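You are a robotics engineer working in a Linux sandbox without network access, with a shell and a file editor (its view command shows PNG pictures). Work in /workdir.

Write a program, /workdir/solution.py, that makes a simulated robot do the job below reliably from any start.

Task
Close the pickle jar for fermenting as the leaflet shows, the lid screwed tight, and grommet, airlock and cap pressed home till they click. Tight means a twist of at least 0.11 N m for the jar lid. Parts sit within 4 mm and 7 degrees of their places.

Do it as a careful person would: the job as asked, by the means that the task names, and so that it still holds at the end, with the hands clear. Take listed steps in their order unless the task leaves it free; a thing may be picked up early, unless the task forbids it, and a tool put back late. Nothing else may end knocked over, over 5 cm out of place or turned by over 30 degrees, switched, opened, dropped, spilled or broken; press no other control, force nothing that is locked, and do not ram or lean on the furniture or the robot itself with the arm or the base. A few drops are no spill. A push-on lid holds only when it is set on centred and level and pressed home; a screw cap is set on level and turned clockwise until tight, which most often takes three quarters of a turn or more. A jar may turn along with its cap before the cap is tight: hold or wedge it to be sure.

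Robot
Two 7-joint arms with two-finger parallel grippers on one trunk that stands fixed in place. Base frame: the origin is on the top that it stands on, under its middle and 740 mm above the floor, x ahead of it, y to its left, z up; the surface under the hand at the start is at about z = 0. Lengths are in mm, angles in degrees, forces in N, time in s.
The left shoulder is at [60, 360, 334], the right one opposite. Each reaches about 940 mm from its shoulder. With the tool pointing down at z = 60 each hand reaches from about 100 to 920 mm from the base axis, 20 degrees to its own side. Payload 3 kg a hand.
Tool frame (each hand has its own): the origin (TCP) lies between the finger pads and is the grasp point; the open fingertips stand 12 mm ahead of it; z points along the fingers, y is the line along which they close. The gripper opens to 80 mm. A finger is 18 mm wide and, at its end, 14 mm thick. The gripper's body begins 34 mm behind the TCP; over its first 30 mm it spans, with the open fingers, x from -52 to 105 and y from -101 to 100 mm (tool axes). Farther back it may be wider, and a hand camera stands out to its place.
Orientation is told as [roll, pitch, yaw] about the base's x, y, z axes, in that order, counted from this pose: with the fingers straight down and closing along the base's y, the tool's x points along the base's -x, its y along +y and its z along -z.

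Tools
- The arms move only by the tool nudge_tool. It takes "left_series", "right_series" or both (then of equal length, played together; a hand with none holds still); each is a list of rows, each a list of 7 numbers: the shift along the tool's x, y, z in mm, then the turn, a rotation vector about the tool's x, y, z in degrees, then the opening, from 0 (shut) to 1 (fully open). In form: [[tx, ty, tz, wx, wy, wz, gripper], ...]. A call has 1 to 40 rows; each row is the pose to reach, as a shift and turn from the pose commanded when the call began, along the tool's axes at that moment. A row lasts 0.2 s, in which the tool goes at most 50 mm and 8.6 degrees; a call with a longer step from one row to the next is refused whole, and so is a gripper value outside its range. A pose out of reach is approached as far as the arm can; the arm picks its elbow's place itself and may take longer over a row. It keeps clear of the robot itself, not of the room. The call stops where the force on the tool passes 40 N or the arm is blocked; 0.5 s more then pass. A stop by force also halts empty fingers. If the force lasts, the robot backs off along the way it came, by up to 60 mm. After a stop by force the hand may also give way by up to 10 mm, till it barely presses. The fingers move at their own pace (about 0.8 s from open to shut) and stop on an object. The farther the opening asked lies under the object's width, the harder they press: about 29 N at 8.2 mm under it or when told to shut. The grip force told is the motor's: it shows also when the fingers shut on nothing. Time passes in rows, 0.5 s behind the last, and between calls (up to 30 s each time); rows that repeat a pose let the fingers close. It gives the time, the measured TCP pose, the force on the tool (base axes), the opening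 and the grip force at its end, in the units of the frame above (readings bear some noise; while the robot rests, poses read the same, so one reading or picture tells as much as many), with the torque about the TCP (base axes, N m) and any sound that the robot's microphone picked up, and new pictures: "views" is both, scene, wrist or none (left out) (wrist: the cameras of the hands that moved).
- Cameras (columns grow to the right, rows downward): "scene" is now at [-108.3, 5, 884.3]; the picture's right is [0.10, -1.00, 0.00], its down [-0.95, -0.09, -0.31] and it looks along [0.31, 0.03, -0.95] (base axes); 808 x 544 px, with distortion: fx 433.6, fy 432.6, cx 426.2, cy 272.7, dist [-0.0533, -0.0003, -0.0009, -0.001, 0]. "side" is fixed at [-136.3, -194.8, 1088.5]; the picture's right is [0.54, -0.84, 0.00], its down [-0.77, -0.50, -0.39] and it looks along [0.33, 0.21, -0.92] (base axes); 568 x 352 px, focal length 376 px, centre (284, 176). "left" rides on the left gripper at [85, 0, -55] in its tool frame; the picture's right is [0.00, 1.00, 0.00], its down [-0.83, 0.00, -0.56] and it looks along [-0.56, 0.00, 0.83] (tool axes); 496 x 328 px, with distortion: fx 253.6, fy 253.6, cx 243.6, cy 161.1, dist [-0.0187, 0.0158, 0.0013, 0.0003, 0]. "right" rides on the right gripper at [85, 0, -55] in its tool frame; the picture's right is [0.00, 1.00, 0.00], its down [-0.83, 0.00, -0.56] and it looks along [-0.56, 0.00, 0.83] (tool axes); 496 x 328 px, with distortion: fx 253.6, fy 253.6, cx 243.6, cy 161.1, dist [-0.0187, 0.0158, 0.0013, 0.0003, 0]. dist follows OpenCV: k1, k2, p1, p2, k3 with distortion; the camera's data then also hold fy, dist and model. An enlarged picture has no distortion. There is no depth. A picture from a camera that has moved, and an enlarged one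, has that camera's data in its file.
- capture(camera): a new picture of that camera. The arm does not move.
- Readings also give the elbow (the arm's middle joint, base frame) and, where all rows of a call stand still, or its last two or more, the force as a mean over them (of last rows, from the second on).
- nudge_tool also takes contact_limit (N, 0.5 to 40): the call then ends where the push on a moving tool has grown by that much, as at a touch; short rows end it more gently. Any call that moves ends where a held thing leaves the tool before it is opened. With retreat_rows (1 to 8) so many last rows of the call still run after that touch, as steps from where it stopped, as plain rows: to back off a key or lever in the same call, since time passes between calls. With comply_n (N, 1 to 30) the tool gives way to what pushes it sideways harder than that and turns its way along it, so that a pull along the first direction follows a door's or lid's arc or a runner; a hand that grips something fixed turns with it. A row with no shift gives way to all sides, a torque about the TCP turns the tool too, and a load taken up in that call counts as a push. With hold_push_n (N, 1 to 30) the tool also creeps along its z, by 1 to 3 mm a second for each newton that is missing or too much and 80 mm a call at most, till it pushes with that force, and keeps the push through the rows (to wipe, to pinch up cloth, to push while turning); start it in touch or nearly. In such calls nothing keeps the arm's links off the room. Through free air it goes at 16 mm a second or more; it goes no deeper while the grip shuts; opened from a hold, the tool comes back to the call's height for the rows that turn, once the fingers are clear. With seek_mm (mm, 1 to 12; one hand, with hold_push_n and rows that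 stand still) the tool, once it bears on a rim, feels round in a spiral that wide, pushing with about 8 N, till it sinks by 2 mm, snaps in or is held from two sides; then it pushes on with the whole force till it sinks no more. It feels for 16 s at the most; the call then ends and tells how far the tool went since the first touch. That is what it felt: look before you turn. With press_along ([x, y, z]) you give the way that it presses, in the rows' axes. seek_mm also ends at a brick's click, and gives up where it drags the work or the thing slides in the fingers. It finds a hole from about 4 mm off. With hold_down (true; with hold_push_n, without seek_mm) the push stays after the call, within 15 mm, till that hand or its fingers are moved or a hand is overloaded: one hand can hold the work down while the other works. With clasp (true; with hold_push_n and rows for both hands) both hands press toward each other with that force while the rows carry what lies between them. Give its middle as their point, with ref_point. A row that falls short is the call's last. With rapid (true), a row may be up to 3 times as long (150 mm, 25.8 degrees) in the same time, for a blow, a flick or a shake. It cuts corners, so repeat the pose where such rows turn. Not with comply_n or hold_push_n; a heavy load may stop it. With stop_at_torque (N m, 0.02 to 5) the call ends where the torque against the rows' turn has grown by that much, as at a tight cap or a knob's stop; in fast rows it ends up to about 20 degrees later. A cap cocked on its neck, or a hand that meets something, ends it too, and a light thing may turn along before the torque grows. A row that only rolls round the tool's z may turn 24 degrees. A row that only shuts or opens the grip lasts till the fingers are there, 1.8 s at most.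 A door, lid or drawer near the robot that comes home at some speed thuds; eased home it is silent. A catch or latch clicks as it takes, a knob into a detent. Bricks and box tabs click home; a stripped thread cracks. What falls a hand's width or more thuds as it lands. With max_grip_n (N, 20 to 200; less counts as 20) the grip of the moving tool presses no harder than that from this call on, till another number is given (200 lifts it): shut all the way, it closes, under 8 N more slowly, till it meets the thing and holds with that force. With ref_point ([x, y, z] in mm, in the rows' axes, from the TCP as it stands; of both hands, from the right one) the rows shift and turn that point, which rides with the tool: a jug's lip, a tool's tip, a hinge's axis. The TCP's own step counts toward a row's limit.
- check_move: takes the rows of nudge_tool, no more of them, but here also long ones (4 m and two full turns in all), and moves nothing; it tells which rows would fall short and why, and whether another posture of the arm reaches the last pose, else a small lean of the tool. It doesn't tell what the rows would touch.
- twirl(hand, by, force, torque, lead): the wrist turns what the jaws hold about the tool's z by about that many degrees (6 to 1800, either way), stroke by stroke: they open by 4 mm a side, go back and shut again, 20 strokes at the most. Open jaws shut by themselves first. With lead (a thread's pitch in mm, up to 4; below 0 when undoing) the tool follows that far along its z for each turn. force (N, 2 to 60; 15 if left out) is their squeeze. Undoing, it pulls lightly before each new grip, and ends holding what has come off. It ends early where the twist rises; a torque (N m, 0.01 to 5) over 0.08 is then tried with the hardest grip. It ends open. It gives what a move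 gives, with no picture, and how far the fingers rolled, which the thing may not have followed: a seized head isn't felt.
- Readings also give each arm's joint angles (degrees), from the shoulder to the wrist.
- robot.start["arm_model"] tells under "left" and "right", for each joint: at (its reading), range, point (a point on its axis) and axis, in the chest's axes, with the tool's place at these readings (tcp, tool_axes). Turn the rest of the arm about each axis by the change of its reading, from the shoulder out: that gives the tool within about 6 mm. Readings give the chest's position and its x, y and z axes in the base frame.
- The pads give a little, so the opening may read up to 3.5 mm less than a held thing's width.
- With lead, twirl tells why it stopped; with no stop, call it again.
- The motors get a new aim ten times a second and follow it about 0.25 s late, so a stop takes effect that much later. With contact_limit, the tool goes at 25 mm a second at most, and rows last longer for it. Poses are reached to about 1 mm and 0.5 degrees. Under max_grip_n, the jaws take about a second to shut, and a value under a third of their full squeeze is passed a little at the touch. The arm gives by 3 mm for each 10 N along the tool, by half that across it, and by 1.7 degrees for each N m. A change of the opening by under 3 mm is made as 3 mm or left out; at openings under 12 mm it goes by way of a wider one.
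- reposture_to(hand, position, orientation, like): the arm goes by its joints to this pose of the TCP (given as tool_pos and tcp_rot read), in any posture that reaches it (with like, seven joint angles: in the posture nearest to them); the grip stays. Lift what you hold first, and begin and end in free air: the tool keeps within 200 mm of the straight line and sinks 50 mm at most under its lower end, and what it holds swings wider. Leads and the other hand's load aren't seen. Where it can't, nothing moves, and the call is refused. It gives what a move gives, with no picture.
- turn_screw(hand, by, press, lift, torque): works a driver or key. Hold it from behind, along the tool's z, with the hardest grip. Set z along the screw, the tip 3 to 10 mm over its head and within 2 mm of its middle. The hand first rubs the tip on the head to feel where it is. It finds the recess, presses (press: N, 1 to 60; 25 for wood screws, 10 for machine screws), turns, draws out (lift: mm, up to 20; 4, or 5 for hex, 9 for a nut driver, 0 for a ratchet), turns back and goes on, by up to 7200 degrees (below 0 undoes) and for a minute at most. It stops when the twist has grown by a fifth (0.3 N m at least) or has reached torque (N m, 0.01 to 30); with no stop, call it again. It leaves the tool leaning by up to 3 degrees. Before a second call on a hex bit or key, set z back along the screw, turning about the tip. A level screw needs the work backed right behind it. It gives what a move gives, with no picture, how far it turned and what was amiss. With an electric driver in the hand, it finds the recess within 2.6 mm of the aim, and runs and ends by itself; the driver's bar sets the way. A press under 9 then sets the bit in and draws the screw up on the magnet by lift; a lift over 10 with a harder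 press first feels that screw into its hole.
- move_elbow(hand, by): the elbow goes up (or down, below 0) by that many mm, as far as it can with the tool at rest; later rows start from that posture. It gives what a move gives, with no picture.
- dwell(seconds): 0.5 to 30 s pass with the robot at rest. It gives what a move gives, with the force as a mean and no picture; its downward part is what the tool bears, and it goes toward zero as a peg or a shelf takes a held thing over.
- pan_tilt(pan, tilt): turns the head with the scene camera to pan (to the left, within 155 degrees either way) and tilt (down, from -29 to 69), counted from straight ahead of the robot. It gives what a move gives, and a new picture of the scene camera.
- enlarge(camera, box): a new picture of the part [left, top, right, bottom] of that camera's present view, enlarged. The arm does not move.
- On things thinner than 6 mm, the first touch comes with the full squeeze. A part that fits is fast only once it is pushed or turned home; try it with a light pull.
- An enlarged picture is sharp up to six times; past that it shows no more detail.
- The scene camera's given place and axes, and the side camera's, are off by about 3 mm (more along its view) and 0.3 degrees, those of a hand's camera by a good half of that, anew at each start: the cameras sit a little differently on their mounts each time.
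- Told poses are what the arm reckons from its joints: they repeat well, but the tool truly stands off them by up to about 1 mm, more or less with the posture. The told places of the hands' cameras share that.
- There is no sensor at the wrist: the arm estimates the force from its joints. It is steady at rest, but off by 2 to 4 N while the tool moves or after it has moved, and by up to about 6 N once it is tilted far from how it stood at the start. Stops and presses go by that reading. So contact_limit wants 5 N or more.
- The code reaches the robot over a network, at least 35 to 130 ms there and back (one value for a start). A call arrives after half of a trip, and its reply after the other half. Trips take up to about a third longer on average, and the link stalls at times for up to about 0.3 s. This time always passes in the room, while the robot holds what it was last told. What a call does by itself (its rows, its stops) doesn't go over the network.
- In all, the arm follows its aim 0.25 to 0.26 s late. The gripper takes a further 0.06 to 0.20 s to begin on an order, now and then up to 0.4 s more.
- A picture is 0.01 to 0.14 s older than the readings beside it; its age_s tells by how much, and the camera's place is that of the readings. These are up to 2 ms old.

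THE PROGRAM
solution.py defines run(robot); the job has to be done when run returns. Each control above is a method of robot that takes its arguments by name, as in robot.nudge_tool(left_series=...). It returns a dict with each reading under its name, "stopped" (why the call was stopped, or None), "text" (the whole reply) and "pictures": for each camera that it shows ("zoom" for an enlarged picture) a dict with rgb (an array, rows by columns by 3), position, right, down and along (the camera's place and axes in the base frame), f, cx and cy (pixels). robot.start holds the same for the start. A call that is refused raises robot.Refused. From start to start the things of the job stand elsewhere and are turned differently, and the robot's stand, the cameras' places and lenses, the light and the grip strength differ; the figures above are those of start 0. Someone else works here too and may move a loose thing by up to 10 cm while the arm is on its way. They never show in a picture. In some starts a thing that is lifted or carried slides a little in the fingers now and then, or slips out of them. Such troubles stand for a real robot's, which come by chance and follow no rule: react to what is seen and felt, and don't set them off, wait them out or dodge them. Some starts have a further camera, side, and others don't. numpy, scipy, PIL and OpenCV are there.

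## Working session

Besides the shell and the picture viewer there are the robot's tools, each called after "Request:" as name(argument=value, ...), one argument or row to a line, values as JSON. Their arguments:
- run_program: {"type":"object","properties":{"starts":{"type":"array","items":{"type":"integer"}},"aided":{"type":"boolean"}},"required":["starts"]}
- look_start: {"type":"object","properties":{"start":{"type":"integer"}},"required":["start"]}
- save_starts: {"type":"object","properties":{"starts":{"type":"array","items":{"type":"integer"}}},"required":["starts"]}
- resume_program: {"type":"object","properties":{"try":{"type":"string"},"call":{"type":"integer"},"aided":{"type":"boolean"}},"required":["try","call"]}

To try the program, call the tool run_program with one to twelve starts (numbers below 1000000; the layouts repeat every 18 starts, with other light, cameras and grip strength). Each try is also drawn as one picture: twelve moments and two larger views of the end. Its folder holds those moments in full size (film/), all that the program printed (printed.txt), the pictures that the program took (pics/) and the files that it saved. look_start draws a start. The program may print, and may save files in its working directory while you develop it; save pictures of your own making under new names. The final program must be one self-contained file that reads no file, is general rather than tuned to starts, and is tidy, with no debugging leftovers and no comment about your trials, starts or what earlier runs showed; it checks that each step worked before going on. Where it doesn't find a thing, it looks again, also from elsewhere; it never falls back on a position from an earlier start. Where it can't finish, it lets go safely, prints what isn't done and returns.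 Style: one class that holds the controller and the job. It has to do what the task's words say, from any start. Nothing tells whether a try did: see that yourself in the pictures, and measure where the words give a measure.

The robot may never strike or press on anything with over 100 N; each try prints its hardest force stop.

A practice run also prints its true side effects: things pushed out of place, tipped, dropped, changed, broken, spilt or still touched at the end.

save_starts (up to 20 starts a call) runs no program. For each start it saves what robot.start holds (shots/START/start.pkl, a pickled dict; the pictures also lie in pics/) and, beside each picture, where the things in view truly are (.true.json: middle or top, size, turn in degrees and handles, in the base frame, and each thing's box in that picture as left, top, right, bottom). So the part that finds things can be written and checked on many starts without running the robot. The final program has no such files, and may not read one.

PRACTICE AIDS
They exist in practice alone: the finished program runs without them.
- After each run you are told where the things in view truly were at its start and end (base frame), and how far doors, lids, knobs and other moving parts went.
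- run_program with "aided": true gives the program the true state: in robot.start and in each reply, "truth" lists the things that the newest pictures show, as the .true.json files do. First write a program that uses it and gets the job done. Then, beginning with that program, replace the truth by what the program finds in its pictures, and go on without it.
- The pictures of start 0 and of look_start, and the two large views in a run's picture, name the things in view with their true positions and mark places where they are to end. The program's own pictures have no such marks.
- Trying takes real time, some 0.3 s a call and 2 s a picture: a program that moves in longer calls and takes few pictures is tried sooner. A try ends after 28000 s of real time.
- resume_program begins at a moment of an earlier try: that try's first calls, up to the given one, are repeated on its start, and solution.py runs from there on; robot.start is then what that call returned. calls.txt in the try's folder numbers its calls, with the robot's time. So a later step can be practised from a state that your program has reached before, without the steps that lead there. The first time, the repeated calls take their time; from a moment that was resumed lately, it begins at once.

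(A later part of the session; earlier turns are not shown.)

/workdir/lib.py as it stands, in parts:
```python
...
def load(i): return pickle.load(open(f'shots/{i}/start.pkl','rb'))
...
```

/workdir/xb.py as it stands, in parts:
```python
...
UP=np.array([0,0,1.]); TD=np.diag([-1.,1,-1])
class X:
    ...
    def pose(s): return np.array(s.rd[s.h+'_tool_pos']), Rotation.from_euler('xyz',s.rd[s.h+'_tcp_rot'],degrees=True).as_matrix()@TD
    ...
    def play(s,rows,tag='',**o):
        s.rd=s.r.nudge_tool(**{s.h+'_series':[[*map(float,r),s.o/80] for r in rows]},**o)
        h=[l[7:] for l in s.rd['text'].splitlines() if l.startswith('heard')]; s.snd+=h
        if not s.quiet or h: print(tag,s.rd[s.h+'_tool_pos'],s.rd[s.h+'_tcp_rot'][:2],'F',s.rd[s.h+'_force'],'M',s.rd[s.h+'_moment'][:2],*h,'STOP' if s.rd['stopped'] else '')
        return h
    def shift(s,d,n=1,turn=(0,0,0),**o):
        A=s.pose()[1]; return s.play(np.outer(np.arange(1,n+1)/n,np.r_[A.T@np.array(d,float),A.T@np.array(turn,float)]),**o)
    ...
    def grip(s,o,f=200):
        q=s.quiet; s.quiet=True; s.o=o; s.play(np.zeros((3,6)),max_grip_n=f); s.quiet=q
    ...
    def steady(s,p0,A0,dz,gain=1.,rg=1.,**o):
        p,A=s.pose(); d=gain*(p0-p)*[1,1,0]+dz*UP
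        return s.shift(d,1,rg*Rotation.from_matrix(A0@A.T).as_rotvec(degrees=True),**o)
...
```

```bash
cd /workdir && sed -n 105,222p runs/034_start65/log.txt | cut -c1-210 | sed 's/, /,/g'
```

```text
== insert lid
 167.6 nudge r [99.9,203.8,101.4] [0.1,0.1,130.0] F [-0.1,0.8,-2.4] Mz -0.07 w 41.1 38.9   
 170.0 nudge r [99.9,93.8,399.9] [0.0,0.0,130.0] F [2.3,-0.3,-2.8] Mz -0.09 w 41.1 38.2   
 171.3 repos r [139.4,12.7,399.9] [0.1,0.0,120.1] F [3.3,1.4,-0.1] Mz 0.11 w 41.1 39.0   
   plan ('right','park',80.0,'room',42,[78.1,-32.0,-0.0,139.7,-0.1,72.3,-41.9])
 173.3 nudge r [139.2,12.9,256.0] [0.0,-0.1,120.1] F [0.9,2.1,1.2] Mz -0.07 w 41.1 38.8   
   FIT035 lid [139.3,12.8,224.5] moved [-0.0,0.0,-0.0] lean 0.2 q 0.52 err [0.3,-0.3,-0.5] tilt 0
   FIT036 jar [139.0,13.2,0.0] moved [-0.2,0.5,0.0] lean 0.0 q 0.48 err [-0.0,0.2,0.0] tilt 0
 175.8 nudge r [139.2,13.6,231.8] [-0.3,0.3,120.1] F [0.7,-0.2,-0.1] Mz 0.09 w 41.1 38.9  {'contact_limit': 8} 
   FIT037 jar [139.0,13.2,0.0] moved [0.0,-0.0,0.0] lean 0.0 q 0.44 err [-0.0,0.2,0.0] tilt 0
 177.6 nudge r [138.5,13.2,216.0] [0.1,0.0,120.1] F [2.5,-0.1,0.4] Mz 0.06 w 41.1 38.6  {'contact_limit': 8} 
   FIT038 jar [139.0,13.1,0.0] moved [0.0,-0.1,0.0] lean 0.0 q 0.47 err [0.0,0.1,0.0] tilt 0
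   FIT039 lid [138.6,13.0,184.5] moved [0.0,-0.0,-0.0] lean 0.1 q 0.50 err [0.6,-0.0,-0.5] tilt 0
 179.1 nudge r [138.4,13.3,203.8] [0.1,0.0,120.1] F [0.8,0.3,-0.3] Mz 0.02 w 41.1 39.1  {'contact_limit': 8} 
 179.9 nudge r [139.6,13.0,205.0] [0.1,0.0,120.1] F [1.4,1.2,-1.2] Mz 0.12 w 41.1 38.3  {'contact_limit': 8} 
 180.6 nudge r [138.5,13.0,203.8] [-0.3,0.3,120.1] F [2.8,0.8,-0.1] Mz 0.06 w 41.1 38.6  {'contact_limit': 8} 
 181.4 nudge r [138.7,13.8,204.5] [0.1,0.0,120.1] F [0.0,0.4,-1.5] Mz 0.04 w 41.1 38.5  {'contact_limit': 8} 
 183.5 nudge r [138.8,13.6,195.4] [0.1,0.0,120.1] F [1.4,-0.3,2.5] Mz 0.05 w 41.1 38.5  {'contact_limit': 6.0} [": the force on the tool changed by as much as was asked; the commanded pose now lies on the
== screw_lid right
 188.8 nudge r [138.4,13.4,193.6] [-0.1,-0.2,45.1] F [-1.2,-5.8,15.6] Mz 0.1 w 41.1 38.5  {'hold_push_n': 18.0,'stop_at_torque': 0.3} 
 189.7 nudge r [138.3,13.1,193.6] [-0.1,-0.3,45.1] F [-2.1,-4.7,6.8] Mz 0.06 w 41.1 38.4   
 191.6 nudge r [137.8,13.1,193.3] [-0.1,-0.3,45.1] F [-0.1,-1.5,-0.5] Mz 0.09 w 51.3 0.1  {'max_grip_n': 200} 
 192.7 nudge r [139.5,14.2,217.4] [0.0,0.5,45.1] F [2.1,0.3,-2.6] Mz 0.04 w 51.3 0.1   
 197.9 nudge r [139.2,14.5,217.1] [0.1,0.2,-165.2] F [1.5,-1.0,-0.3] Mz 0.12 w 51.3 0.1   
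   FIT040 lid [139.2,13.4,162.4] moved [0.2,0.2,0.3] lean 0.0 q 0.52 err [1.2,0.4,0.4] tilt 0
 198.9 nudge r [139.8,12.8,206.6] [-0.1,-0.3,-164.9] F [-0.1,0.6,-0.8] Mz 0.14 w 51.3 0.1   
 199.7 nudge r [138.7,14.1,206.7] [-0.1,-0.3,-164.9] F [1.0,0.3,0.2] Mz 0.08 w 51.3 0.1   
 200.4 nudge r [139.0,13.6,206.7] [0.1,0.2,-164.9] F [1.2,0.5,-0.3] Mz 0.0 w 51.3 0.1   
 201.6 nudge r [140.2,13.2,195.1] [0.2,0.2,-164.9] F [0.9,-1.0,1.9] Mz 0.07 w 51.3 0.0  {'contact_limit': 8} 
 203.0 nudge r [140.2,13.6,195.2] [0.0,-0.2,-164.9] F [1.2,3.5,0.4] Mz 0.03 w 40.8 39.3  {'max_grip_n': 200} 
 213.1 nudge r [138.7,14.0,194.0] [0.0,-0.1,45.6] F [-7.7,-5.3,17.8] Mz 0.14 w 40.8 38.9  {'hold_push_n': 18.0,'stop_at_torque': 0.3} 
 214.1 nudge r [138.7,13.7,193.9] [0.1,-0.1,45.5] F [-5.7,-1.7,9.5] Mz 0.04 w 40.8 38.5   
 215.8 nudge r [137.8,12.8,193.6] [-0.1,-0.3,45.5] F [2.2,2.4,-0.9] Mz 0.04 w 50.7 0.0  {'max_grip_n': 200} 
 217.0 nudge r [140.5,14.0,217.0] [0.0,0.1,45.2] F [1.9,1.0,-1.2] Mz 0.14 w 50.7 0.1   
 217.8 nudge r [139.0,14.3,220.5] [0.0,0.2,45.7] F [1.8,1.3,-1.1] Mz 0.07 w 50.7 0.1   
 222.9 nudge r [139.0,14.3,220.4] [-0.1,-0.3,-164.6] F [1.8,1.0,-0.7] Mz -0.04 w 50.7 0.0   
   FIT041 lid [139.2,14.0,160.8] moved [0.2,0.8,-0.5] lean 0.0 q 0.51 err [1.2,1.0,-0.2] tilt 0
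 224.1 nudge r [139.5,13.0,204.8] [0.1,0.1,-165.3] F [2.4,-0.1,0.2] Mz -0.02 w 50.7 0.0   
 224.8 nudge r [138.8,14.4,204.8] [0.1,0.1,-164.7] F [1.6,0.5,0.4] Mz 0.04 w 50.7 0.1   
 226.0 nudge r [139.5,14.4,193.9] [-0.1,-0.4,-164.8] F [2.6,1.1,-0.7] Mz 0.04 w 50.7 0.1  {'contact_limit': 8} 
 227.5 nudge r [139.7,14.0,193.6] [-0.1,-0.4,-164.8] F [2.4,1.1,-0.1] Mz 0.1 w 40.5 39.1  {'max_grip_n': 200} 
 236.1 nudge r [138.7,14.7,192.7] [0.0,0.3,44.9] F [-3.0,-4.6,15.6] Mz 0.02 w 40.5 39.1  {'hold_push_n': 18.0,'stop_at_torque': 0.3} 
 237.1 nudge r [139.1,14.6,192.8] [0.1,0.3,44.9] F [-2.0,-2.4,8.0] Mz 0.0 w 40.5 39.2   
 238.8 nudge r [138.4,14.0,192.3] [0.0,0.0,44.9] F [0.8,0.3,0.1] Mz 0.05 w 50.4 0.1  {'max_grip_n': 200} 
 240.0 nudge r [139.6,14.7,216.3] [0.4,0.3,44.9] F [0.7,0.8,-2.4] Mz 0.04 w 50.4 0.0   
 245.2 nudge r [139.7,14.9,216.0] [0.3,-0.1,-164.8] F [2.8,-1.1,0.2] Mz -0.05 w 50.4 0.1   
   FIT042 lid [138.7,14.7,159.0] moved [-0.3,1.6,-0.9] lean 0.0 q 0.51 err [0.7,0.7,-0.0] tilt 0
 246.2 nudge r [139.1,14.3,202.7] [0.1,0.0,-165.0] F [2.2,1.5,0.3] Mz -0.03 w 50.4 0.1   
 246.9 nudge r [138.3,14.7,203.9] [0.0,0.0,-165.0] F [3.1,1.2,-0.1] Mz -0.06 w 50.4 0.1   
 248.1 nudge r [138.8,14.8,191.6] [-0.2,-0.5,-165.0] F [1.7,-1.2,0.6] Mz -0.07 w 50.4 0.1  {'contact_limit': 8} 
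 250.0 nudge r [138.8,14.5,191.4] [-0.3,-0.5,-164.7] F [1.2,0.0,0.1] Mz 0.07 w 40.8 38.7  {'max_grip_n': 200} 
 258.5 nudge r [137.9,15.4,189.5] [0.2,0.1,45.5] F [-4.6,-7.0,18.8] Mz 0.14 w 40.5 38.6  {'hold_push_n': 18.0,'stop_at_torque': 0.3} 
 259.5 nudge r [138.0,15.0,189.5] [0.3,0.0,45.4] F [-3.3,-1.2,4.7] Mz 0.08 w 40.5 38.4   
 261.3 nudge r [137.1,14.6,189.7] [0.2,-0.1,45.5] F [1.6,0.9,-0.9] Mz 0.11 w 50.7 0.1  {'max_grip_n': 200} 
 262.4 nudge r [139.4,16.0,213.7] [0.3,0.6,45.5] F [1.8,-0.1,-0.6] Mz 0.03 w 50.7 0.1   
 267.6 nudge r [140.1,16.1,213.1] [0.2,0.1,-165.1] F [2.4,-0.5,-1.9] Mz 0.04 w 50.7 0.0   
   FIT043 lid [138.6,15.3,157.4] moved [-0.4,2.2,0.4] lean 0.0 q 0.51 err [0.6,0.3,0.4] tilt 0
 268.7 nudge r [138.8,14.7,202.5] [0.0,-0.4,-164.7] F [0.9,-0.1,0.2] Mz 0.11 w 50.7 0.1   
 269.4 nudge r [138.7,15.7,202.1] [-0.2,0.1,-165.1] F [2.1,-2.6,0.8] Mz 0.08 w 50.7 0.0   
 270.6 nudge r [138.8,15.0,189.6] [-0.2,0.0,-165.1] F [1.3,-0.2,1.5] Mz 0.03 w 50.7 0.0  {'contact_limit': 8} 
 272.4 nudge r [138.3,15.1,189.6] [0.1,-0.1,-165.1] F [3.0,1.0,1.5] Mz 0.06 w 41.1 39.3  {'max_grip_n': 200} 
 275.0 nudge r [138.3,14.8,189.3] [0.1,-0.1,178.9] F [1.1,-0.9,0.9] Mz -0.02 w 41.1 38.5  {'hold_push_n': 18.0,'stop_at_torque': 0.3} [': the torque grew by the amount asked; the commanded pose is now th
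 275.9 nudge r [138.3,14.8,189.3] [0.1,-0.1,178.9] F [1.5,0.2,0.4] Mz 0.09 w 51.0 0.1  {'max_grip_n': 200} 
 277.1 nudge r [138.1,15.5,215.5] [0.1,-0.1,178.9] F [0.2,-0.3,-0.1] Mz 0.01 w 51.0 0.0   
 278.2 nudge r [138.1,15.5,215.3] [0.1,-0.1,-164.8] F [0.7,1.0,-2.3] Mz 0.12 w 51.0 0.1   
   FIT044 lid [138.2,15.2,157.2] moved [-0.8,2.1,0.1] lean 0.0 q 0.51 err [1.2,0.2,0.2] tilt 0
 279.4 nudge r [138.0,14.4,201.9] [0.2,-0.1,-164.8] F [2.6,1.0,-0.5] Mz 0.05 w 51.0 0.1   
 280.1 nudge r [138.1,15.3,201.9] [0.1,-0.1,-164.8] F [3.0,-0.4,0.1] Mz 0.04 w 51.0 0.1   
 281.3 nudge r [138.9,15.5,189.7] [-0.3,0.1,-165.3] F [1.2,0.3,0.2] Mz 0.07 w 51.0 0.0  {'contact_limit': 8} 
 282.9 nudge r [138.9,15.3,189.7] [-0.3,0.1,-165.3] F [1.5,0.4,-0.3] Mz 0.04 w 41.1 38.8  {'max_grip_n': 200} 
 284.9 nudge r [139.8,14.9,188.8] [-0.1,0.2,-169.2] F [2.7,-0.8,1.8] Mz -0.02 w 40.8 37.1  {'hold_push_n': 18.0,'stop_at_torque': 0.39} [': the torque grew by the amount asked; the commanded pose is now 
 286.0 nudge r [139.0,15.5,188.8] [-0.1,0.2,-168.7] F [0.9,0.9,0.3] Mz 0.01 w 50.7 0.1  {'max_grip_n': 200} 
 287.2 nudge r [140.0,14.9,215.3] [-0.1,0.2,-169.2] F [1.9,0.6,-1.3] Mz -0.05 w 50.7 0.0   
 290.1 nudge r [140.4,15.0,214.8] [0.2,-0.2,120.0] F [1.7,-0.8,0.4] Mz 0.18 w 50.7 0.1   
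   FIT045 lid [138.1,14.0,157.1] moved [-0.9,0.9,0.7] lean 0.0 q 0.54 err [0.1,0.0,0.1] tilt 0
== inspect right lid
   FIT046 lid [138.2,13.8,157.3] moved [-0.8,0.7,0.3] lean 0.0 q 0.53 err [0.2,-0.2,0.3] tilt 0
== mount grommet
== pick_up grommet
 297.1 nudge r [138.6,12.1,257.1] [-0.3,0.1,120.1] F [3.0,0.7,-2.3] Mz 0.03 w 50.7 0.0   
 298.6 nudge r [139.5,13.7,399.6] [0.3,0.2,119.8] F [0.6,1.3,0.1] Mz -0.16 w 50.7 0.0   
 300.4 repos r [330.2,-77.2,399.6] [0.0,0.1,80.0] F [1.4,1.8,1.3] Mz 0.11 w 50.7 0.0   
   plan ('right','park',80.0,'room',16,[46.3,-30.2,0.0,138.4,0.0,71.8,-33.7])
 301.4 nudge r [330.0,-77.1,399.6] [0.0,0.1,80.1] F [1.4,1.6,1.2] Mz 0.11 w 41.7 0.0  {'max_grip_n': 200} 
 304.3 nudge r [330.2,-77.6,113.0] [0.0,0.1,80.1] F [3.7,-0.2,1.0] Mz 0.13 w 41.7 0.0   
   FIT049 grommet [330.4,-78.1,19.0] moved [0.4,-0.6,0.0] lean 0.0 q 0.75 err [-0.6,-0.1,-0.5] tilt 0
 305.6 nudge r [330.4,-77.6,69.5] [0.1,-0.2,79.6] F [1.9,0.0,0.8] Mz 0.05 w 41.7 0.1   
   FIT050 grommet [330.6,-78.5,19.0] moved [0.2,-0.3,0.0] lean 0.0 q 0.61 err [-0.4,-0.5,-0.5] tilt 0
 307.7 nudge r [330.7,-78.5,43.1] [0.1,-0.2,80.1] F [1.7,1.1,1.8] Mz -0.04 w 41.7 0.0  {'contact_limit': 8} 
 310.3 nudge r [330.6,-78.5,43.1] [0.1,-0.2,80.1] F [1.4,0.9,2.2] Mz -0.06 w 14.4 17.1  {'max_grip_n': 20} 
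 311.8 nudge r [330.7,-78.9,68.9] [0.1,-0.2,80.1] F [2.0,-0.4,-1.2] Mz 0.06 w 14.4 16.7   
   FIT051 grommet [330.7,-78.6,45.2] moved [0.0,0.0,0.4] lean 0.1 q 0.42 err [-0.3,0.4,0.7] tilt 0
== insert grommet
 317.7 nudge r [329.7,-77.5,113.3] [-0.4,0.2,80.0] F [0.2,0.8,-1.4] Mz -0.18 w 14.4 17.1   
 320.0 nudge r [331.0,-77.1,399.5] [0.0,0.1,80.1] F [1.6,0.0,-0.6] Mz 0.02 w 14.4 17.1   
 321.6 repos r [138.8,13.2,399.8] [0.3,-0.1,119.9] F [2.2,1.2,-1.9] Mz 0.0 w 14.4 16.9   
   plan ('right','park',80.0,'room',45,[77.9,-32.1,0.1,139.9,0.2,72.1,-42.1])
 323.6 nudge r [140.2,12.8,270.2] [-0.1,-0.3,120.0] F [1.1,-0.5,-0.8] Mz 0.1 w 14.4 16.9   
   FIT053 grommet [140.0,13.1,246.4] moved [0.0,0.0,-0.1] lean 0.1 q 0.40 err [0.0,0.1,-0.1] tilt 0
   FIT054 lid [138.1,13.9,157.0] moved [-0.9,0.8,0.0] lean 0.0 q 0.59 err [0.1,-0.1,0.0] tilt 0
 326.0 nudge r [138.2,13.2,245.0] [-0.1,-0.3,120.0] F [0.4,-1.6,1.3] Mz -0.01 w 14.4 17.1  {'contact_limit': 8} 
   FIT055 lid [138.1,13.9,157.0] moved [0.0,0.0,0.0] lean 0.0 q 0.54 err [0.1,-0.1,0.0] tilt 0
 328.2 nudge r [138.3,14.7,229.1] [-0.1,-0.3,120.0] F [1.9,0.4,0.8] Mz -0.01 w 21.6 22.5  {'contact_limit': 8} 
 329.0 nudge r [138.3,13.5,229.0] [0.2,0.1,120.0] F [2.8,1.8,0.2] Mz -0.06 w 22.2 20.6  {'contact_limit': 8} 
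   FIT056 lid [138.0,13.7,157.0] moved [-0.1,-0.2,0.0] lean 0.0 q 0.49 err [-0.0,-0.3,0.0] tilt 0
   FIT057 grommet [138.1,13.6,205.5] moved [0.0,0.0,0.3] lean 0.4 q 0.45 err [0.1,-0.3,0.0] tilt 0
 330.4 nudge r [138.5,13.7,218.1] [-0.1,-0.4,120.0] F [2.0,-0.4,1.1] Mz 0.15 w 22.2 21.6  {'contact_limit': 8} 
 331.2 nudge r [138.4,13.7,217.9] [-0.1,-0.3,120.0] F [2.3,0.0,0.6] Mz 0.16 w 22.2 20.6  {'contact_limit': 8} 
 333.6 nudge r [137.6,13.9,207.0] [-0.1,-0.3,120.0] F [0.8,0.2,1.1] Mz 0.06 w 22.2 21.2  {'contact_limit': 6.0} [": the force on the tool changed by as much as was asked; the commanded pose now lies on th
 334.3 nudge r [137.6,13.6,206.9] [-0.2,-0.4,120.0] F [1.9,0.9,5.1] Mz 0.08 w 22.2 21.1   
 335.1 nudge r [137.7,14.2,206.8] [-0.2,-0.4,120.0] F [1.3,0.0,7.7] Mz 0.03 w 22.2 20.8   
 335.8 nudge r [137.8,14.2,205.8] [-0.1,-0.5,119.9] F [0.7,1.2,9.6] Mz 0.02 w 22.2 21.0   ['heard: snap']
 336.6 nudge r [137.8,14.2,205.8] [-0.1,-0.5,119.9] F [0.8,1.7,7.6] Mz 0.02 w 22.2 20.8   
 337.3 nudge r [137.8,14.2,205.8] [-0.1,-0.5,119.9] F [1.0,4.0,2.5] Mz 0.01 w 22.2 20.6   
 338.3 nudge r [137.3,12.7,205.4] [0.2,-0.1,119.9] F [1.2,0.7,-0.7] Mz 0.14 w 38.1 0.1  {'max_grip_n': 200} 
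 340.0 nudge r [137.2,14.5,255.6] [-0.1,-0.5,119.9] F [0.8,-0.9,-0.4] Mz 0.18 w 38.1 0.0   
== inspect right grommet
   FIT058 grommet [137.7,14.4,182.2] moved [-0.3,0.7,0.2] lean 0.0 q 0.68 err [-0.3,0.4,-0.3] tilt 0
```

```bash
cd /workdir && cat > t_press2.py <<'E'
import pickle,glob,sys,re,numpy as np
for r in sys.argv[1:]:
    last=None; print(r)
    for f in sorted(glob.glob(f'runs/{r}/fit*.pkl')+glob.glob(f'runs/{r}/view*.pkl'),key=lambda f:int(re.findall(r'(\d+)[_.]',f.split('/')[-1])[0])):
        T=pickle.load(open(f,'rb'))['truth']
        if 'press' in T and 130<T['press']['centre'][2]<150:
            v=[(n,[int(x) for x in T[n]['centre']],int(T[n]['yaw']),T[n]['tilt']) for n in('jar','press','weight','lid')]
            if v!=last: print('  ',f.split('/')[-1][:-4],*['%s %s y%d t%d |'%x for x in v]); last=v
E
python3 t_press2.py 034_start65 034_start64 | sed 's/, /,/g'
```

```text
034_start65
   fit016_press jar [139,13,85] y-110 t0 | press [138,14,145] y-78 t0 | weight [192,-204,15] y-88 t0 | lid [98,205,17] y-85 t0 |
   fit021_weight jar [139,13,85] y-110 t0 | press [138,14,145] y-78 t0 | weight [191,-204,41] y-88 t0 | lid [98,205,17] y-85 t0 |
   view022 jar [139,13,85] y-110 t0 | press [138,14,145] y-78 t0 | weight [139,13,387] y-88 t0 | lid [98,205,17] y-85 t0 |
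   fit023_weight jar [139,13,85] y-110 t0 | press [138,14,145] y-78 t0 | weight [139,13,239] y-88 t0 | lid [98,205,17] y-85 t0 |
   fit025_press jar [139,13,85] y-110 t0 | press [138,14,145] y-78 t0 | weight [139,13,215] y-88 t1 | lid [98,205,17] y-85 t0 |
   fit026_press jar [139,13,85] y-110 t0 | press [138,14,145] y-78 t0 | weight [138,15,198] y-88 t1 | lid [98,205,17] y-85 t0 |
   fit027_weight jar [139,13,85] y-110 t0 | press [138,14,145] y-78 t0 | weight [138,15,199] y-88 t1 | lid [98,205,17] y-85 t0 |
   fit028_weight jar [139,13,85] y-110 t0 | press [138,13,145] y-78 t0 | weight [138,13,142] y-88 t0 | lid [98,205,17] y-85 t0 |
   fit033_lid jar [139,13,85] y-110 t0 | press [138,13,145] y-78 t0 | weight [138,13,142] y-88 t0 | lid [98,204,42] y-85 t0 |
   view034 jar [139,13,85] y-110 t0 | press [138,13,145] y-78 t0 | weight [138,13,142] y-88 t0 | lid [139,13,386] y-95 t0 |
   fit035_lid jar [139,13,85] y-110 t0 | press [138,13,145] y-78 t0 | weight [138,13,142] y-88 t0 | lid [139,13,242] y-95 t0 |
   fit037_jar jar [139,13,85] y-110 t0 | press [138,13,145] y-78 t0 | weight [138,13,142] y-88 t0 | lid [139,14,218] y-95 t0 |
   fit038_jar jar [139,13,85] y-110 t0 | press [138,13,145] y-78 t0 | weight [138,13,142] y-88 t0 | lid [138,13,202] y-95 t0 |
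   fit040_lid jar [138,13,85] y-111 t0 | press [138,14,145] y-78 t0 | weight [138,14,142] y-88 t0 | lid [138,13,179] y-170 t0 |
   fit041_lid jar [138,13,85] y-111 t0 | press [138,14,145] y-78 t0 | weight [138,14,142] y-89 t0 | lid [138,13,178] y41 t0 |
   fit042_lid jar [138,14,85] y-112 t0 | press [138,15,145] y-79 t0 | weight [138,15,142] y-90 t0 | lid [138,14,176] y-110 t0 |
   fit043_lid jar [138,15,85] y-113 t0 | press [138,16,145] y-80 t0 | weight [138,16,142] y-90 t0 | lid [138,15,174] y100 t0 |
   fit044_lid jar [137,15,85] y-112 t0 | press [138,16,145] y-80 t0 | weight [138,15,142] y-90 t0 | lid [137,15,174] y84 t0 |
   fit045_lid jar [138,14,85] y-111 t0 | press [138,15,145] y-78 t0 | weight [138,15,142] y-88 t0 | lid [138,14,174] y85 t0 |
   fit058_grommet jar [138,14,85] y-111 t0 | press [145,17,145] y-78 t0 | weight [145,16,142] y-88 t0 | lid [138,14,174] y85 t0 |
   fit096_cap jar [138,14,85] y-111 t0 | press [144,15,145] y-78 t0 | weight [145,15,142] y-89 t0 | lid [138,14,174] y85 t0 |
034_start64
   fit016_press jar [148,-10,85] y-89 t0 | press [148,-9,145] y-93 t0 | weight [86,-176,15] y-125 t0 | lid [57,216,17] y-89 t0 |
   fit021_weight jar [148,-10,85] y-89 t0 | press [148,-9,145] y-93 t0 | weight [86,-175,40] y-125 t0 | lid [57,216,17] y-89 t0 |
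   view022 jar [148,-10,85] y-89 t0 | press [148,-9,145] y-93 t0 | weight [147,-9,386] y-125 t0 | lid [57,216,17] y-89 t0 |
   fit023_weight jar [148,-10,85] y-89 t0 | press [148,-9,145] y-93 t0 | weight [148,-10,239] y-125 t0 | lid [57,216,17] y-89 t0 |
   fit025_press jar [148,-10,85] y-89 t0 | press [148,-9,145] y-93 t0 | weight [148,-10,215] y-125 t1 | lid [57,216,17] y-89 t0 |
   fit026_press jar [148,-10,85] y-89 t0 | press [148,-9,145] y-93 t0 | weight [148,-9,199] y-125 t1 | lid [57,216,17] y-89 t0 |
   fit028_weight jar [148,-9,85] y-89 t0 | press [148,-8,145] y-93 t0 | weight [148,-9,142] y-125 t0 | lid [57,216,17] y-89 t0 |
   fit033_lid jar [148,-9,85] y-89 t0 | press [148,-8,145] y-93 t0 | weight [148,-9,142] y-125 t0 | lid [57,216,43] y-89 t0 |
   view034 jar [148,-9,85] y-89 t0 | press [148,-8,145] y-93 t0 | weight [148,-9,142] y-125 t0 | lid [219,159,373] y-11 t1 |
   fit035_lid jar [148,-9,85] y-89 t0 | press [148,-8,145] y-93 t0 | weight [148,-9,142] y-125 t0 | lid [219,160,71] y-11 t1 |
   view036 jar [148,-9,85] y-89 t0 | press [148,-8,145] y-93 t0 | weight [148,-9,142] y-125 t0 | lid [227,149,17] y-18 t0 |
   fit047_lid jar [148,-9,85] y-89 t0 | press [148,-8,145] y-93 t0 | weight [148,-9,142] y-125 t0 | lid [226,149,43] y-18 t0 |
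   view048 jar [148,-9,85] y-89 t0 | press [148,-8,145] y-93 t0 | weight [148,-9,142] y-125 t0 | lid [150,-7,385] y-18 t0 |
   fit049_lid jar [148,-9,85] y-89 t0 | press [148,-8,145] y-93 t0 | weight [148,-9,142] y-125 t0 | lid [150,-8,242] y-18 t0 |
   fit051_jar jar [148,-9,85] y-89 t0 | press [148,-8,145] y-93 t0 | weight [148,-9,142] y-125 t0 | lid [147,-9,217] y-18 t0 |
   fit052_jar jar [148,-9,85] y-89 t0 | press [148,-8,145] y-93 t0 | weight [148,-9,142] y-125 t0 | lid [148,-9,201] y-18 t0 |
   fit054_lid jar [148,-9,85] y-89 t0 | press [148,-8,145] y-93 t0 | weight [148,-9,142] y-126 t0 | lid [148,-9,179] y-93 t0 |
   fit055_lid jar [148,-9,85] y-89 t0 | press [148,-8,145] y-93 t0 | weight [148,-8,142] y-126 t0 | lid [148,-9,178] y116 t0 |
   fit056_lid jar [147,-9,85] y-90 t0 | press [148,-6,145] y-94 t0 | weight [148,-7,142] y-126 t0 | lid [147,-9,176] y-34 t0 |
   fit057_lid jar [147,-8,85] y-90 t0 | press [148,-6,145] y-94 t0 | weight [148,-6,142] y-127 t0 | lid [147,-8,174] y177 t0 |
   fit058_lid jar [147,-8,85] y-89 t0 | press [148,-4,145] y-94 t0 | weight [148,-4,142] y-126 t0 | lid [147,-8,174] y173 t0 |
   fit059_lid jar [147,-6,85] y-102 t0 | press [150,1,145] y-107 t0 | weight [150,1,142] y-139 t0 | lid [147,-6,174] y150 t0 |
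   fit060_lid jar [147,-5,85] y-103 t0 | press [149,1,145] y-107 t0 | weight [149,1,142] y-140 t0 | lid [147,-5,174] y148 t0 |
   fit073_grommet jar [147,-5,85] y-103 t0 | press [150,1,145] y-107 t0 | weight [150,1,142] y-140 t0 | lid [147,-5,174] y148 t0 |
   fit085_airlock jar [147,-5,85] y-103 t0 | press [150,2,145] y-107 t0 | weight [150,1,142] y-140 t0 | lid [147,-5,174] y148 t0 |
   fit123_cap jar [147,-5,85] y-103 t0 | press [150,1,145] y-107 t0 | weight [150,1,142] y-140 t0 | lid [147,-5,174] y148 t0 |
```

```bash
cd /workdir && awk '/== screw_lid/,/== mount grommet/' runs/034_start64/log.txt | cut -c1-150 | sed 's/, /,/g' | grep -v "w 5[01]\.[0-9] 0.[01] *$"; cat xb.py x1.py
```

```text
== screw_lid right
 301.8 nudge r [147.6,-8.9,193.9] [-0.2,-0.1,30.0] F [-2.7,-7.4,17.7] Mz -0.05 w 40.8 36.4  {'hold_push_n': 18.0,'stop_at_torque': 0.3} 
 302.8 nudge r [147.4,-8.9,193.9] [-0.2,-0.2,30.0] F [0.4,-5.4,7.4] Mz -0.02 w 40.8 36.4   
 304.2 nudge r [147.4,-9.2,193.8] [-0.1,-0.2,30.0] F [-1.0,-0.4,1.2] Mz 0.01 w 50.8 0.2  {'max_grip_n': 200} 
   FIT054 lid [148.5,-9.3,162.7] moved [0.8,0.1,0.4] lean 0.0 q 0.53 err [0.5,-0.3,0.7] tilt 0
 313.3 nudge r [148.4,-9.6,195.8] [0.0,-0.4,-180.0] F [-0.2,-0.7,0.6] Mz 0.03 w 50.8 0.0  {'contact_limit': 8} 
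 314.8 nudge r [148.5,-9.4,195.9] [0.0,-0.3,-180.0] F [0.1,-0.5,0.7] Mz 0.02 w 41.2 38.2  {'max_grip_n': 200} 
 323.4 nudge r [147.9,-8.4,194.4] [0.0,0.1,29.9] F [-6.9,-5.3,18.6] Mz -0.11 w 41.2 37.7  {'hold_push_n': 18.0,'stop_at_torque': 0.3} 
 324.4 nudge r [147.5,-9.2,194.4] [0.1,0.0,29.9] F [-5.2,-1.7,7.3] Mz -0.12 w 41.2 37.7   
 326.3 nudge r [146.7,-9.4,194.3] [0.0,-0.1,29.9] F [-0.4,-1.0,2.1] Mz -0.07 w 51.2 0.0  {'max_grip_n': 200} 
   FIT055 lid [148.4,-9.1,160.9] moved [0.7,0.3,-0.3] lean 0.0 q 0.54 err [0.4,-0.1,-0.1] tilt 0
 335.3 nudge r [148.2,-8.4,193.9] [0.2,-0.2,180.0] F [-0.5,0.6,1.5] Mz 0.0 w 51.2 0.1  {'contact_limit': 8} 
 336.8 nudge r [148.2,-8.8,193.9] [0.1,-0.2,180.0] F [1.5,-2.2,2.1] Mz -0.03 w 41.2 38.0  {'max_grip_n': 200} 
 345.4 nudge r [146.9,-8.7,192.3] [0.1,0.1,29.9] F [-7.9,-4.7,16.1] Mz -0.03 w 41.2 37.5  {'hold_push_n': 18.0,'stop_at_torque': 0.3} 
 346.4 nudge r [147.4,-8.6,192.5] [0.1,0.3,29.8] F [-7.5,-1.7,6.6] Mz -0.04 w 41.2 37.8   
 348.3 nudge r [146.5,-9.0,192.2] [0.1,0.1,29.9] F [-3.3,0.0,1.5] Mz -0.03 w 51.2 0.0  {'max_grip_n': 200} 
   FIT056 lid [148.3,-8.5,159.2] moved [0.6,0.9,-0.0] lean 0.0 q 0.54 err [1.3,0.5,0.2] tilt 0
 357.2 nudge r [147.7,-8.0,191.6] [0.2,0.2,-179.7] F [-0.8,-1.7,0.5] Mz -0.02 w 51.2 0.1  {'contact_limit': 8} 
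 358.9 nudge r [147.9,-8.5,191.6] [0.1,0.1,-179.7] F [-3.5,-3.9,1.1] Mz 0.09 w 41.2 37.9  {'max_grip_n': 200} 
 367.5 nudge r [147.3,-7.8,189.8] [-0.1,-0.1,30.3] F [-5.7,-5.0,17.3] Mz 0.0 w 41.2 38.2  {'hold_push_n': 18.0,'stop_at_torque': 0.3} 
 368.6 nudge r [147.2,-8.1,189.7] [0.0,-0.1,30.2] F [-4.3,-1.8,6.5] Mz -0.01 w 41.2 37.4   
 370.5 nudge r [146.8,-8.2,189.8] [-0.1,-0.3,30.2] F [-0.1,-0.2,1.3] Mz -0.03 w 51.2 0.0  {'max_grip_n': 200} 
   FIT057 lid [148.1,-8.0,157.6] moved [0.4,1.4,0.1] lean 0.0 q 0.53 err [1.1,-0.0,0.6] tilt 0
 379.5 nudge r [148.1,-7.4,190.4] [-0.2,-0.3,-179.9] F [0.5,0.7,1.0] Mz -0.05 w 51.2 0.0  {'contact_limit': 8} 
 380.9 nudge r [148.3,-8.0,190.4] [-0.3,-0.3,-180.0] F [0.1,0.2,1.0] Mz -0.13 w 40.8 37.8  {'max_grip_n': 200} 
 383.1 nudge r [148.4,-8.4,190.1] [-0.2,-0.4,174.7] F [-0.7,-2.1,0.2] Mz -0.18 w 40.8 37.3  {'hold_push_n': 18.0,'stop_at_torque': 0.3} [': the
 384.1 nudge r [148.4,-8.1,190.2] [-0.2,-0.4,174.7] F [-0.2,-0.5,0.2] Mz -0.08 w 50.4 0.2  {'max_grip_n': 200} 
   FIT058 lid [147.9,-8.3,157.5] moved [0.2,1.0,0.2] lean 0.0 q 0.53 err [0.9,-0.3,0.5] tilt 0
 388.7 nudge r [148.1,-7.6,190.1] [0.0,-0.1,179.6] F [-0.9,-0.5,0.8] Mz 0.07 w 50.4 0.1  {'contact_limit': 8} 
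 390.2 nudge r [147.9,-8.2,189.7] [-0.1,-0.1,179.6] F [-1.1,-0.7,0.5] Mz 0.02 w 40.8 37.6  {'max_grip_n': 200} 
 394.3 nudge r [148.6,-6.1,188.2] [-0.1,-0.2,149.9] F [-4.8,-3.9,2.2] Mz 0.04 w 40.8 35.8  {'hold_push_n': 18.0,'stop_at_torque': 0.39} [': the
 395.3 nudge r [148.6,-6.1,188.1] [-0.1,-0.2,149.9] F [-1.9,-2.3,0.3] Mz -0.1 w 50.4 0.2  {'max_grip_n': 200} 
   FIT059 lid [148.3,-5.5,157.6] moved [0.6,3.9,1.6] lean 0.0 q 0.54 err [1.3,0.5,0.6] tilt 0
 400.9 nudge r [148.0,-6.0,190.6] [-0.2,-0.2,-179.7] F [-0.5,-0.8,2.0] Mz 0.0 w 50.4 0.0  {'contact_limit': 8} 
 402.9 nudge r [148.0,-5.5,190.5] [0.1,-0.4,-179.7] F [-0.5,-0.2,1.9] Mz -0.12 w 40.8 38.1  {'max_grip_n': 200} 
 405.1 nudge r [147.9,-5.3,189.8] [0.0,-0.3,173.8] F [-2.2,-0.8,1.1] Mz -0.06 w 40.4 36.5  {'hold_push_n': 18.0,'stop_at_torque': 0.39} [': the
 406.1 nudge r [147.9,-5.3,189.7] [0.0,-0.3,173.8] F [-0.3,-0.7,1.0] Mz -0.04 w 50.4 0.1  {'max_grip_n': 200} 
 410.2 nudge r [147.6,-5.4,216.1] [0.2,0.0,105.0] F [-2.0,-1.0,0.9] Mz -0.19 w 50.4 0.2   
   FIT060 lid [146.9,-6.1,157.5] moved [-0.8,3.3,0.6] lean 0.0 q 0.53 err [-0.1,-1.1,0.5] tilt 0
== inspect right lid
   FIT061 lid [146.9,-6.2,157.6] moved [-0.8,3.2,0.6] lean 0.0 q 0.53 err [-0.1,-1.2,0.6] tilt 0
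== mount grommet
import numpy as np
from scipy.spatial.transform import Rotation
UP=np.array([0,0,1.]); TD=np.diag([-1.,1,-1])
class X:
    def __init__(s,robot,h,opening=0.):
        s.r=robot; s.h=h; s.rd=robot.start; s.o=opening; s.snd=[]; s.T={}; s.quiet=False
    def pose(s): return np.array(s.rd[s.h+'_tool_pos']), Rotation.from_euler('xyz',s.rd[s.h+'_tcp_rot'],degrees=True).as_matrix()@TD
    def F(s): return np.array(s.rd[s.h+'_force'])
    def play(s,rows,tag='',**o):
        s.rd=s.r.nudge_tool(**{s.h+'_series':[[*map(float,r),s.o/80] for r in rows]},**o)
        h=[l[7:] for l in s.rd['text'].splitlines() if l.startswith('heard')]; s.snd+=h
        if not s.quiet or h: print(tag,s.rd[s.h+'_tool_pos'],s.rd[s.h+'_tcp_rot'][:2],'F',s.rd[s.h+'_force'],'M',s.rd[s.h+'_moment'][:2],*h,'STOP' if s.rd['stopped'] else '')
        return h
    def shift(s,d,n=1,turn=(0,0,0),**o):
        A=s.pose()[1]; return s.play(np.outer(np.arange(1,n+1)/n,np.r_[A.T@np.array(d,float),A.T@np.array(turn,float)]),**o)
    def to(s,p,n=4,**o): return s.shift(np.array(p)-s.pose()[0],n,**o)
    def grip(s,o,f=200):
        q=s.quiet; s.quiet=True; s.o=o; s.play(np.zeros((3,6)),max_grip_n=f); s.quiet=q
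    def truth(s):
        s.T.update({t['name'].split()[-1]:t for t in s.r.capture(camera=s.h).get('truth',[])})
        return [(s.T[k]['centre'],s.T[k].get('tilt')) for k in ('grommet','airlock','cap') if k in s.T]
    def pull(s,limit=6):
        q=s.quiet; s.quiet=True; z0=s.pose()[0][2]; f0=s.F()[2]; R=[]
        for i in range(8):
            s.shift(1*UP); R.append((round(float(s.pose()[0][2]-z0),1),round(s.F()[2]-f0)))
            if R[-1][0]>2.5 or R[-1][1]<-limit: break
        s.shift(-len(R)*UP,len(R)); s.quiet=q; print('PULL',R); return R[-1][0]>2.5
    def take_cup(s,xy,z=243):
        q=s.quiet; s.quiet=True
        s.to([*xy,295],3); s.grip(52); s.to([*xy,z+3],8); s.to([*xy,z],2); s.quiet=q; s.grip(0,20); print('cup',s.rd[s.h+'_tool_pos'],s.F(),s.rd[s.h+'_width'])
    def leave_cup(s,xy):
        q=s.quiet; s.quiet=True
        s.grip(52); s.to([*xy,295],6); s.grip(0); s.to([*xy,288],3); s.quiet=q
    def test_cap(s,xy):
        q=s.quiet; s.quiet=True
        s.to([*xy,295],3); s.grip(58); s.to([*xy,270],6); s.to([*xy,267.5],2); s.grip(0,20); r=s.pull(5); s.grip(50); s.to([*xy,295],6); s.grip(0); s.to([*xy,288],3); s.quiet=q; return r
    def steady(s,p0,A0,dz,gain=1.,rg=1.,**o):
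        p,A=s.pose(); d=gain*(p0-p)*[1,1,0]+dz*UP
        return s.shift(d,1,rg*Rotation.from_matrix(A0@A.T).as_rotvec(degrees=True),**o)
    def brief(s,p0): return '(%.1f %.1f %.1f|%.1f %.1f|%d %d %d)'%(*(s.pose()[0]-p0),*s.rd[s.h+'_tcp_rot'][:2],*np.round(s.F()))
    def uncap(s,xy):
        q=s.quiet; s.quiet=True
        s.to([*xy,295],3); s.grip(58); s.to([*xy,270],6); s.to([*xy,267.5],2); s.grip(0,200); p0,A0=s.pose(); n=len(s.snd)
        for i in range(12):
            s.steady(p0,A0,1,0.7,0.5); F=s.F()[2]
            if s.pose()[0][2]>p0[2]+2: break
            last=F
        T=s.truth(); print('uncap',i,round(last) if i else 'loose',[t[0][2] for t in T])
        s.shift(-(s.pose()[0][2]-p0[2]+1)*UP,6,contact_limit=5); s.grip(50); s.to([*xy,295],6); s.grip(0); s.to([*xy,288],3); s.quiet=q; s.snd=[]
        return T[2][0][2]-T[1][0][2]>39
def run(robot):
    x=X(robot,'left'); xy=(193.5,21.0); x.quiet=True
    x.shift(6*UP,2); p,A=x.pose()
    B=A@Rotation.from_rotvec([5,5,0],degrees=True).as_matrix()
    C=np.array([[a*8.5,b*13.5,12] for a in(-1,1) for b in(-1,1)])@B.T; c=C[C[:,2].argmin()]
    x.shift(np.r_[xy,275]-c-p,4,Rotation.from_matrix(B@A.T).as_rotvec(degrees=True))
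    for i in range(2): x.shift((np.r_[xy,273]-c-x.pose()[0])*0.7)
    x.shift(-12*UP,6,contact_limit=6); p0,A0=x.pose(); R=[]; print(p0+c)
    for i in range(30):
        if x.snd or x.F()[2]>34: break
        x.steady(p0,A0,-1.5,1,0); R.append(x.brief(p0))
    print(*R[-5:]); R=[]
    for i in range(30):
        if x.F()[2]<3: break
        x.steady(p0,A0,1.5,1,0); R.append(x.brief(p0))
    print(*R[:5])
    x.shift(20*UP,4); print(x.snd)
```

```bash
cd /workdir && cat > t_press3.py <<'E'
import pickle,glob,sys,re,numpy as np
for r in sorted(sum((glob.glob('runs/'+a) for a in sys.argv[1:]),[])):
    last=None; out=[]; seen=[]
    F=sorted(glob.glob(f'{r}/fit*.pkl'),key=lambda f:int(re.findall(r'(\d+)[_.]',f.split('/')[-1])[0]))
    for f in F:
        T=pickle.load(open(f,'rb'))['truth']
        if 'press' in T and 130<T['press']['centre'][2]<150:
            v=np.subtract(T['press']['centre'][:2],T['jar']['centre'][:2])
            if last is not None and np.linalg.norm(v-last)>1.9: out.append('%s %s->%s'%(f.split('/')[-1][3:-4],last.astype(int),v.astype(int)))
            last=v
    print(r[5:],F[-1].split('/')[-1][7:-4] if F else '',last,*out)
E
python3 t_press3.py '019*' '020*' '021*' '022*' '023*' '034*'
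```

```text
019_start19 cap [ 1. -1.]
019_start20 cap [-3.  0.] 028_weight [1 0]->[1 2] 065_grommet [0 2]->[-3  0]
019_start22 cap [2. 1.]
019_start24 cap [0. 3.]
019_start26 bell [-1.  1.] 058_grommet [1 1]->[-1  1]
019_start28 cap [0. 0.]
019_start29 cap [0. 1.]
019_start30 cap [1. 2.]
019_start31 cap [-2.  3.]
019_start32 cap [2. 1.]
019_start33 cap [2. 4.] 042_lid [2 0]->[1 2] 044_lid [2 2]->[2 4]
019_start34 cap [0. 2.]
020_start40 cap None
020_start41 cap None
020_start42 cap None
020_start43 cap None
020_start44 cap None
020_start45 cap None
020_start46 cap None
020_start47 cap None
020_start48 cap None
020_start49 cap None
020_start50 cap None
020_start51  None
021_start52 bell [1. 1.]
021_start53 bell [3. 0.] 035_weight [ 1 -1]->[ 3 -1]
021_start54 bell [0. 2.] 050_lid [0 0]->[-1  2]
021_start55 lid [0. 1.] 051_lid [ 0 -1]->[1 1]
021_start56 bell [1. 2.] 051_lid [-1  2]->[1 2]
021_start57 bell [2. 4.] 028_weight [0 1]->[3 3]
021_start58 bell [0. 1.]
021_start59 airlock [-1. -1.]
021_start60 bell [-2. -1.] 051_lid [0 1]->[-2 -1]
021_start61 bell [3. 3.] 043_lid [0 0]->[2 3]
021_start62 grommet [0. 0.]
021_start63 bell [0. 1.] 049_lid [0 0]->[0 2]
022_start20 cap [2. 8.] 047_lid [2 1]->[2 3] 052_lid [2 4]->[2 7]
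022_start22 airlock [2. 4.] 041_lid [ 0 -1]->[0 2] 044_lid [1 1]->[2 3]
022_start23 airlock [ 2. -1.]
022_start25 cap [1. 1.]
022_start26 grommet [0. 2.]
022_start29 cap [0. 1.]
022_start30 cap [0. 2.]
022_start31 cap [ 3. -1.] 065_grommet [1 1]->[3 0]
022_start32 cap [1. 0.]
022_start34 cap [0. 3.] 047_lid [0 0]->[0 3]
022_start40 cap [3. 1.]
022_start51 cap [2. 2.]
023_start29 lid None
023_start31 lid None
023_start32 lid None
023_start51 lid None
034_start20 cap [1. 1.]
034_start23 cap [ 1. -1.]
034_start25 cap [0. 0.]
034_start26 cap [-1.  1.]
034_start29 cap [-1.  1.] 042_lid [1 0]->[0 2] 058_grommet [1 2]->[-1  1]
034_start31 cap [0. 2.] 052_lid [1 0]->[0 2]
034_start32 cap [2. 0.]
034_start41 cap [ 2. -1.] 077_grommet [0 0]->[ 2 -1]
034_start44 cap [ 1. -1.]
034_start64 cap [3. 6.] 056_lid [0 1]->[1 3] 058_lid [1 2]->[1 4] 059_lid [1 4]->[3 7]
034_start65 cap [6. 1.] 058_grommet [0 1]->[7 3] 096_cap [7 3]->[6 1]
034_start66 cap [0. 0.]
```

```bash
cd /workdir && grep -n "" runs/034_start65/calls.txt | awk '{print}' | sed -n 1,3p | cut -c1-200; grep -n " 33[0-9]\.\| 29[0-9]\." runs/034_start65/calls.txt | cut -c1-120 | head -40
```

```text
1:1 3.6 s nudge_tool
2:2 4.5 s nudge_tool
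3:3 6.5 s reposture_to
172:172 290.1 s nudge_tool
173:173 290.2 s enlarge
174:174 290.6 s enlarge
175:175 297.1 s nudge_tool
176:176 298.6 s nudge_tool
205:205 330.4 s nudge_tool
206:206 331.2 s nudge_tool
207:207 333.6 s nudge_tool
208:208 334.3 s nudge_tool
209:209 335.1 s nudge_tool
210:210 335.8 s nudge_tool
211:211 336.6 s nudge_tool
212:212 337.3 s nudge_tool
213:213 338.3 s nudge_tool
```

```bash
cd /workdir && cat >> xb.py <<'E'
    def see(s,tag=''):
        T={t['name'].split()[-1]:t for t in s.r.capture(camera='scene').get('truth',[])}
        if 'press' not in T: T.update({t['name'].split()[-1]:t for t in s.r.capture(camera=s.h).get('truth',[])})
        f=lambda k:'%s %d %d y%d t%s'%(k[0],*T[k]['centre'][:2],T[k]['yaw'],T[k]['tilt']) if k in T else k[0]+'?'
        print(tag,s.rd[s.h+'_tool_pos'],'F',s.rd[s.h+'_force'],'w',s.rd[s.h+'_width'],'|',f('jar'),f('press'))
E
cat > x1.py <<'E'
def run(robot):
    x=X(robot,'right'); x.quiet=True; x.see('start')
    p0,A0=x.pose(); rest=x.F()[2]
    for i in range(12):
        if x.snd: break
        if x.F()[2]<rest+4: p0=x.pose()[0]
        x.steady(p0,A0,-1.8,1,0); x.see('down')
    for i in range(6):
        if x.F()[2]<rest+5: break
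        x.steady(p0,A0,1.8,1,0); x.see('up')
    x.o=38; x.play(np.zeros((1,6)),max_grip_n=200); x.see('open')
    x.shift(50*UP,5); x.see('risen')
E
cat xb.py x1.py > solution.py
```

```text
(no output)
```

Request:
resume_program(
  try="034_start65",
  call=207,
  aided=true,
)

```text
start 65: the program ran to its end; ended at 342 s after 15 calls; force stops 0; side effects: none; picture: runs/035_start65/film.png
truly, at the start (base frame, mm): pickle jar middle [139.0, 13.0, 85.0], turned -110.0 degrees; pickle press middle [262.0, 139.0, 20.0], turned -118.0 degrees; stoneware weight middle [192.0, -204.0, 15.0], turned -88.0 degrees; airlock bell middle [286.0, 302.0, 22.0], turned -109.0 degrees; jar lid middle [98.0, 205.0, 17.0], turned -85.0 degrees; rubber grommet middle [331.0, -78.0, 29.0], turned -77.0 degrees; airlock middle [345.0, -139.0, 49.0], turned -77.0 degrees; dust cap middle [115.0, -172.0, 7.0], turned -106.0 degrees; leaflet middle [521.0, 240.0, 133.0], turned -92.0 degrees; parts block middle [338.0, -110.0, 14.0], turned -77.0 degrees
truly, at the end (base frame, mm): pickle jar middle [138.0, 14.0, 85.0], turned -111.0 degrees; pickle press middle [138.0, 15.0, 145.0], turned -78.0 degrees; stoneware weight middle [138.0, 15.0, 142.0], turned -88.0 degrees; airlock bell middle [286.0, 302.0, 22.0], turned -109.0 degrees; jar lid middle [138.0, 14.0, 174.0], turned 86.0 degrees; rubber grommet middle [138.0, 14.0, 192.0], turned -35.0 degrees; airlock middle [345.0, -139.0, 49.0], turned -77.0 degrees; dust cap middle [115.0, -172.0, 7.0], turned -106.0 degrees; parts block middle [338.0, -110.0, 14.0], turned -77.0 degrees
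start [137.6, 13.9, 207.1] F [0.8, 0.2, 1.1] w 22.2 | j 138 14 y-111 t0 p 138 15 y-78 t0
down [137.6, 13.6, 207.0] F [1.4, 1.6, 3.9] w 22.2 | j 138 14 y-111 t0 p 138 15 y-78 t0
down [137.7, 14.2, 206.9] F [1.0, -0.1, 5.8] w 22.2 | j 138 14 y-111 t0 p 138 15 y-78 t0
 [138.0, 14.0, 206.0] [-0.2, -0.6] F [1.8, 2.3, 10.4] M [0.06, 0.05] snap 
down [138.0, 14.0, 206.0] F [1.8, 2.3, 10.4] w 22.2 | j 138 14 y-111 t0 p 138 15 y-78 t0
up [138.0, 13.9, 206.0] F [2.1, 3.7, 7.3] w 22.2 | j 138 14 y-111 t0 p 138 15 y-78 t0
up [137.5, 13.5, 206.1] F [2.5, 3.5, 1.6] w 22.2 | j 138 14 y-111 t0 p 138 15 y-78 t0
open [137.9, 14.0, 205.9] F [0.8, 0.1, 0.9] w 38.1 | j 138 14 y-111 t0 p 138 15 y-78 t0
risen [136.6, 13.0, 255.3] F [1.9, 2.5, -0.1] w 38.1 | j 138 14 y-111 t0 p 138 15 y-78 t0
```

```bash
cd /workdir && cat > x1.py <<'E'
def run(robot):
    x=X(robot,'right'); x.quiet=True
    p0,A0=x.pose(); rest=x.F()[2]
    for i in range(12):
        if x.snd: break
        if x.F()[2]<rest+4: p0=x.pose()[0]
        x.steady(p0,A0,-1.8,1,0)
    x.see('snapped')
    for i in range(6):
        if x.F()[2]<rest+3: break
        x.steady(p0,A0,1.5,0,0)
    x.see('eased')
    for d in ([1.5,0,0],[-1.5,0,0],[0,1.5,0],[0,-1.5,0],[3,0,0],[0,3,0],[-3,0,0]):
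        x.shift(d); x.see('pushed %s'%d)
        x.o=38; x.play(np.zeros((1,6)),max_grip_n=200); x.see('   open')
        for i in range(2): x.shift((p0-x.pose()[0])*[.7,.7,0])
        x.grip(0,20); x.see('   shut')
E
cat xb.py x1.py > solution.py
```

```text
(no output)
```

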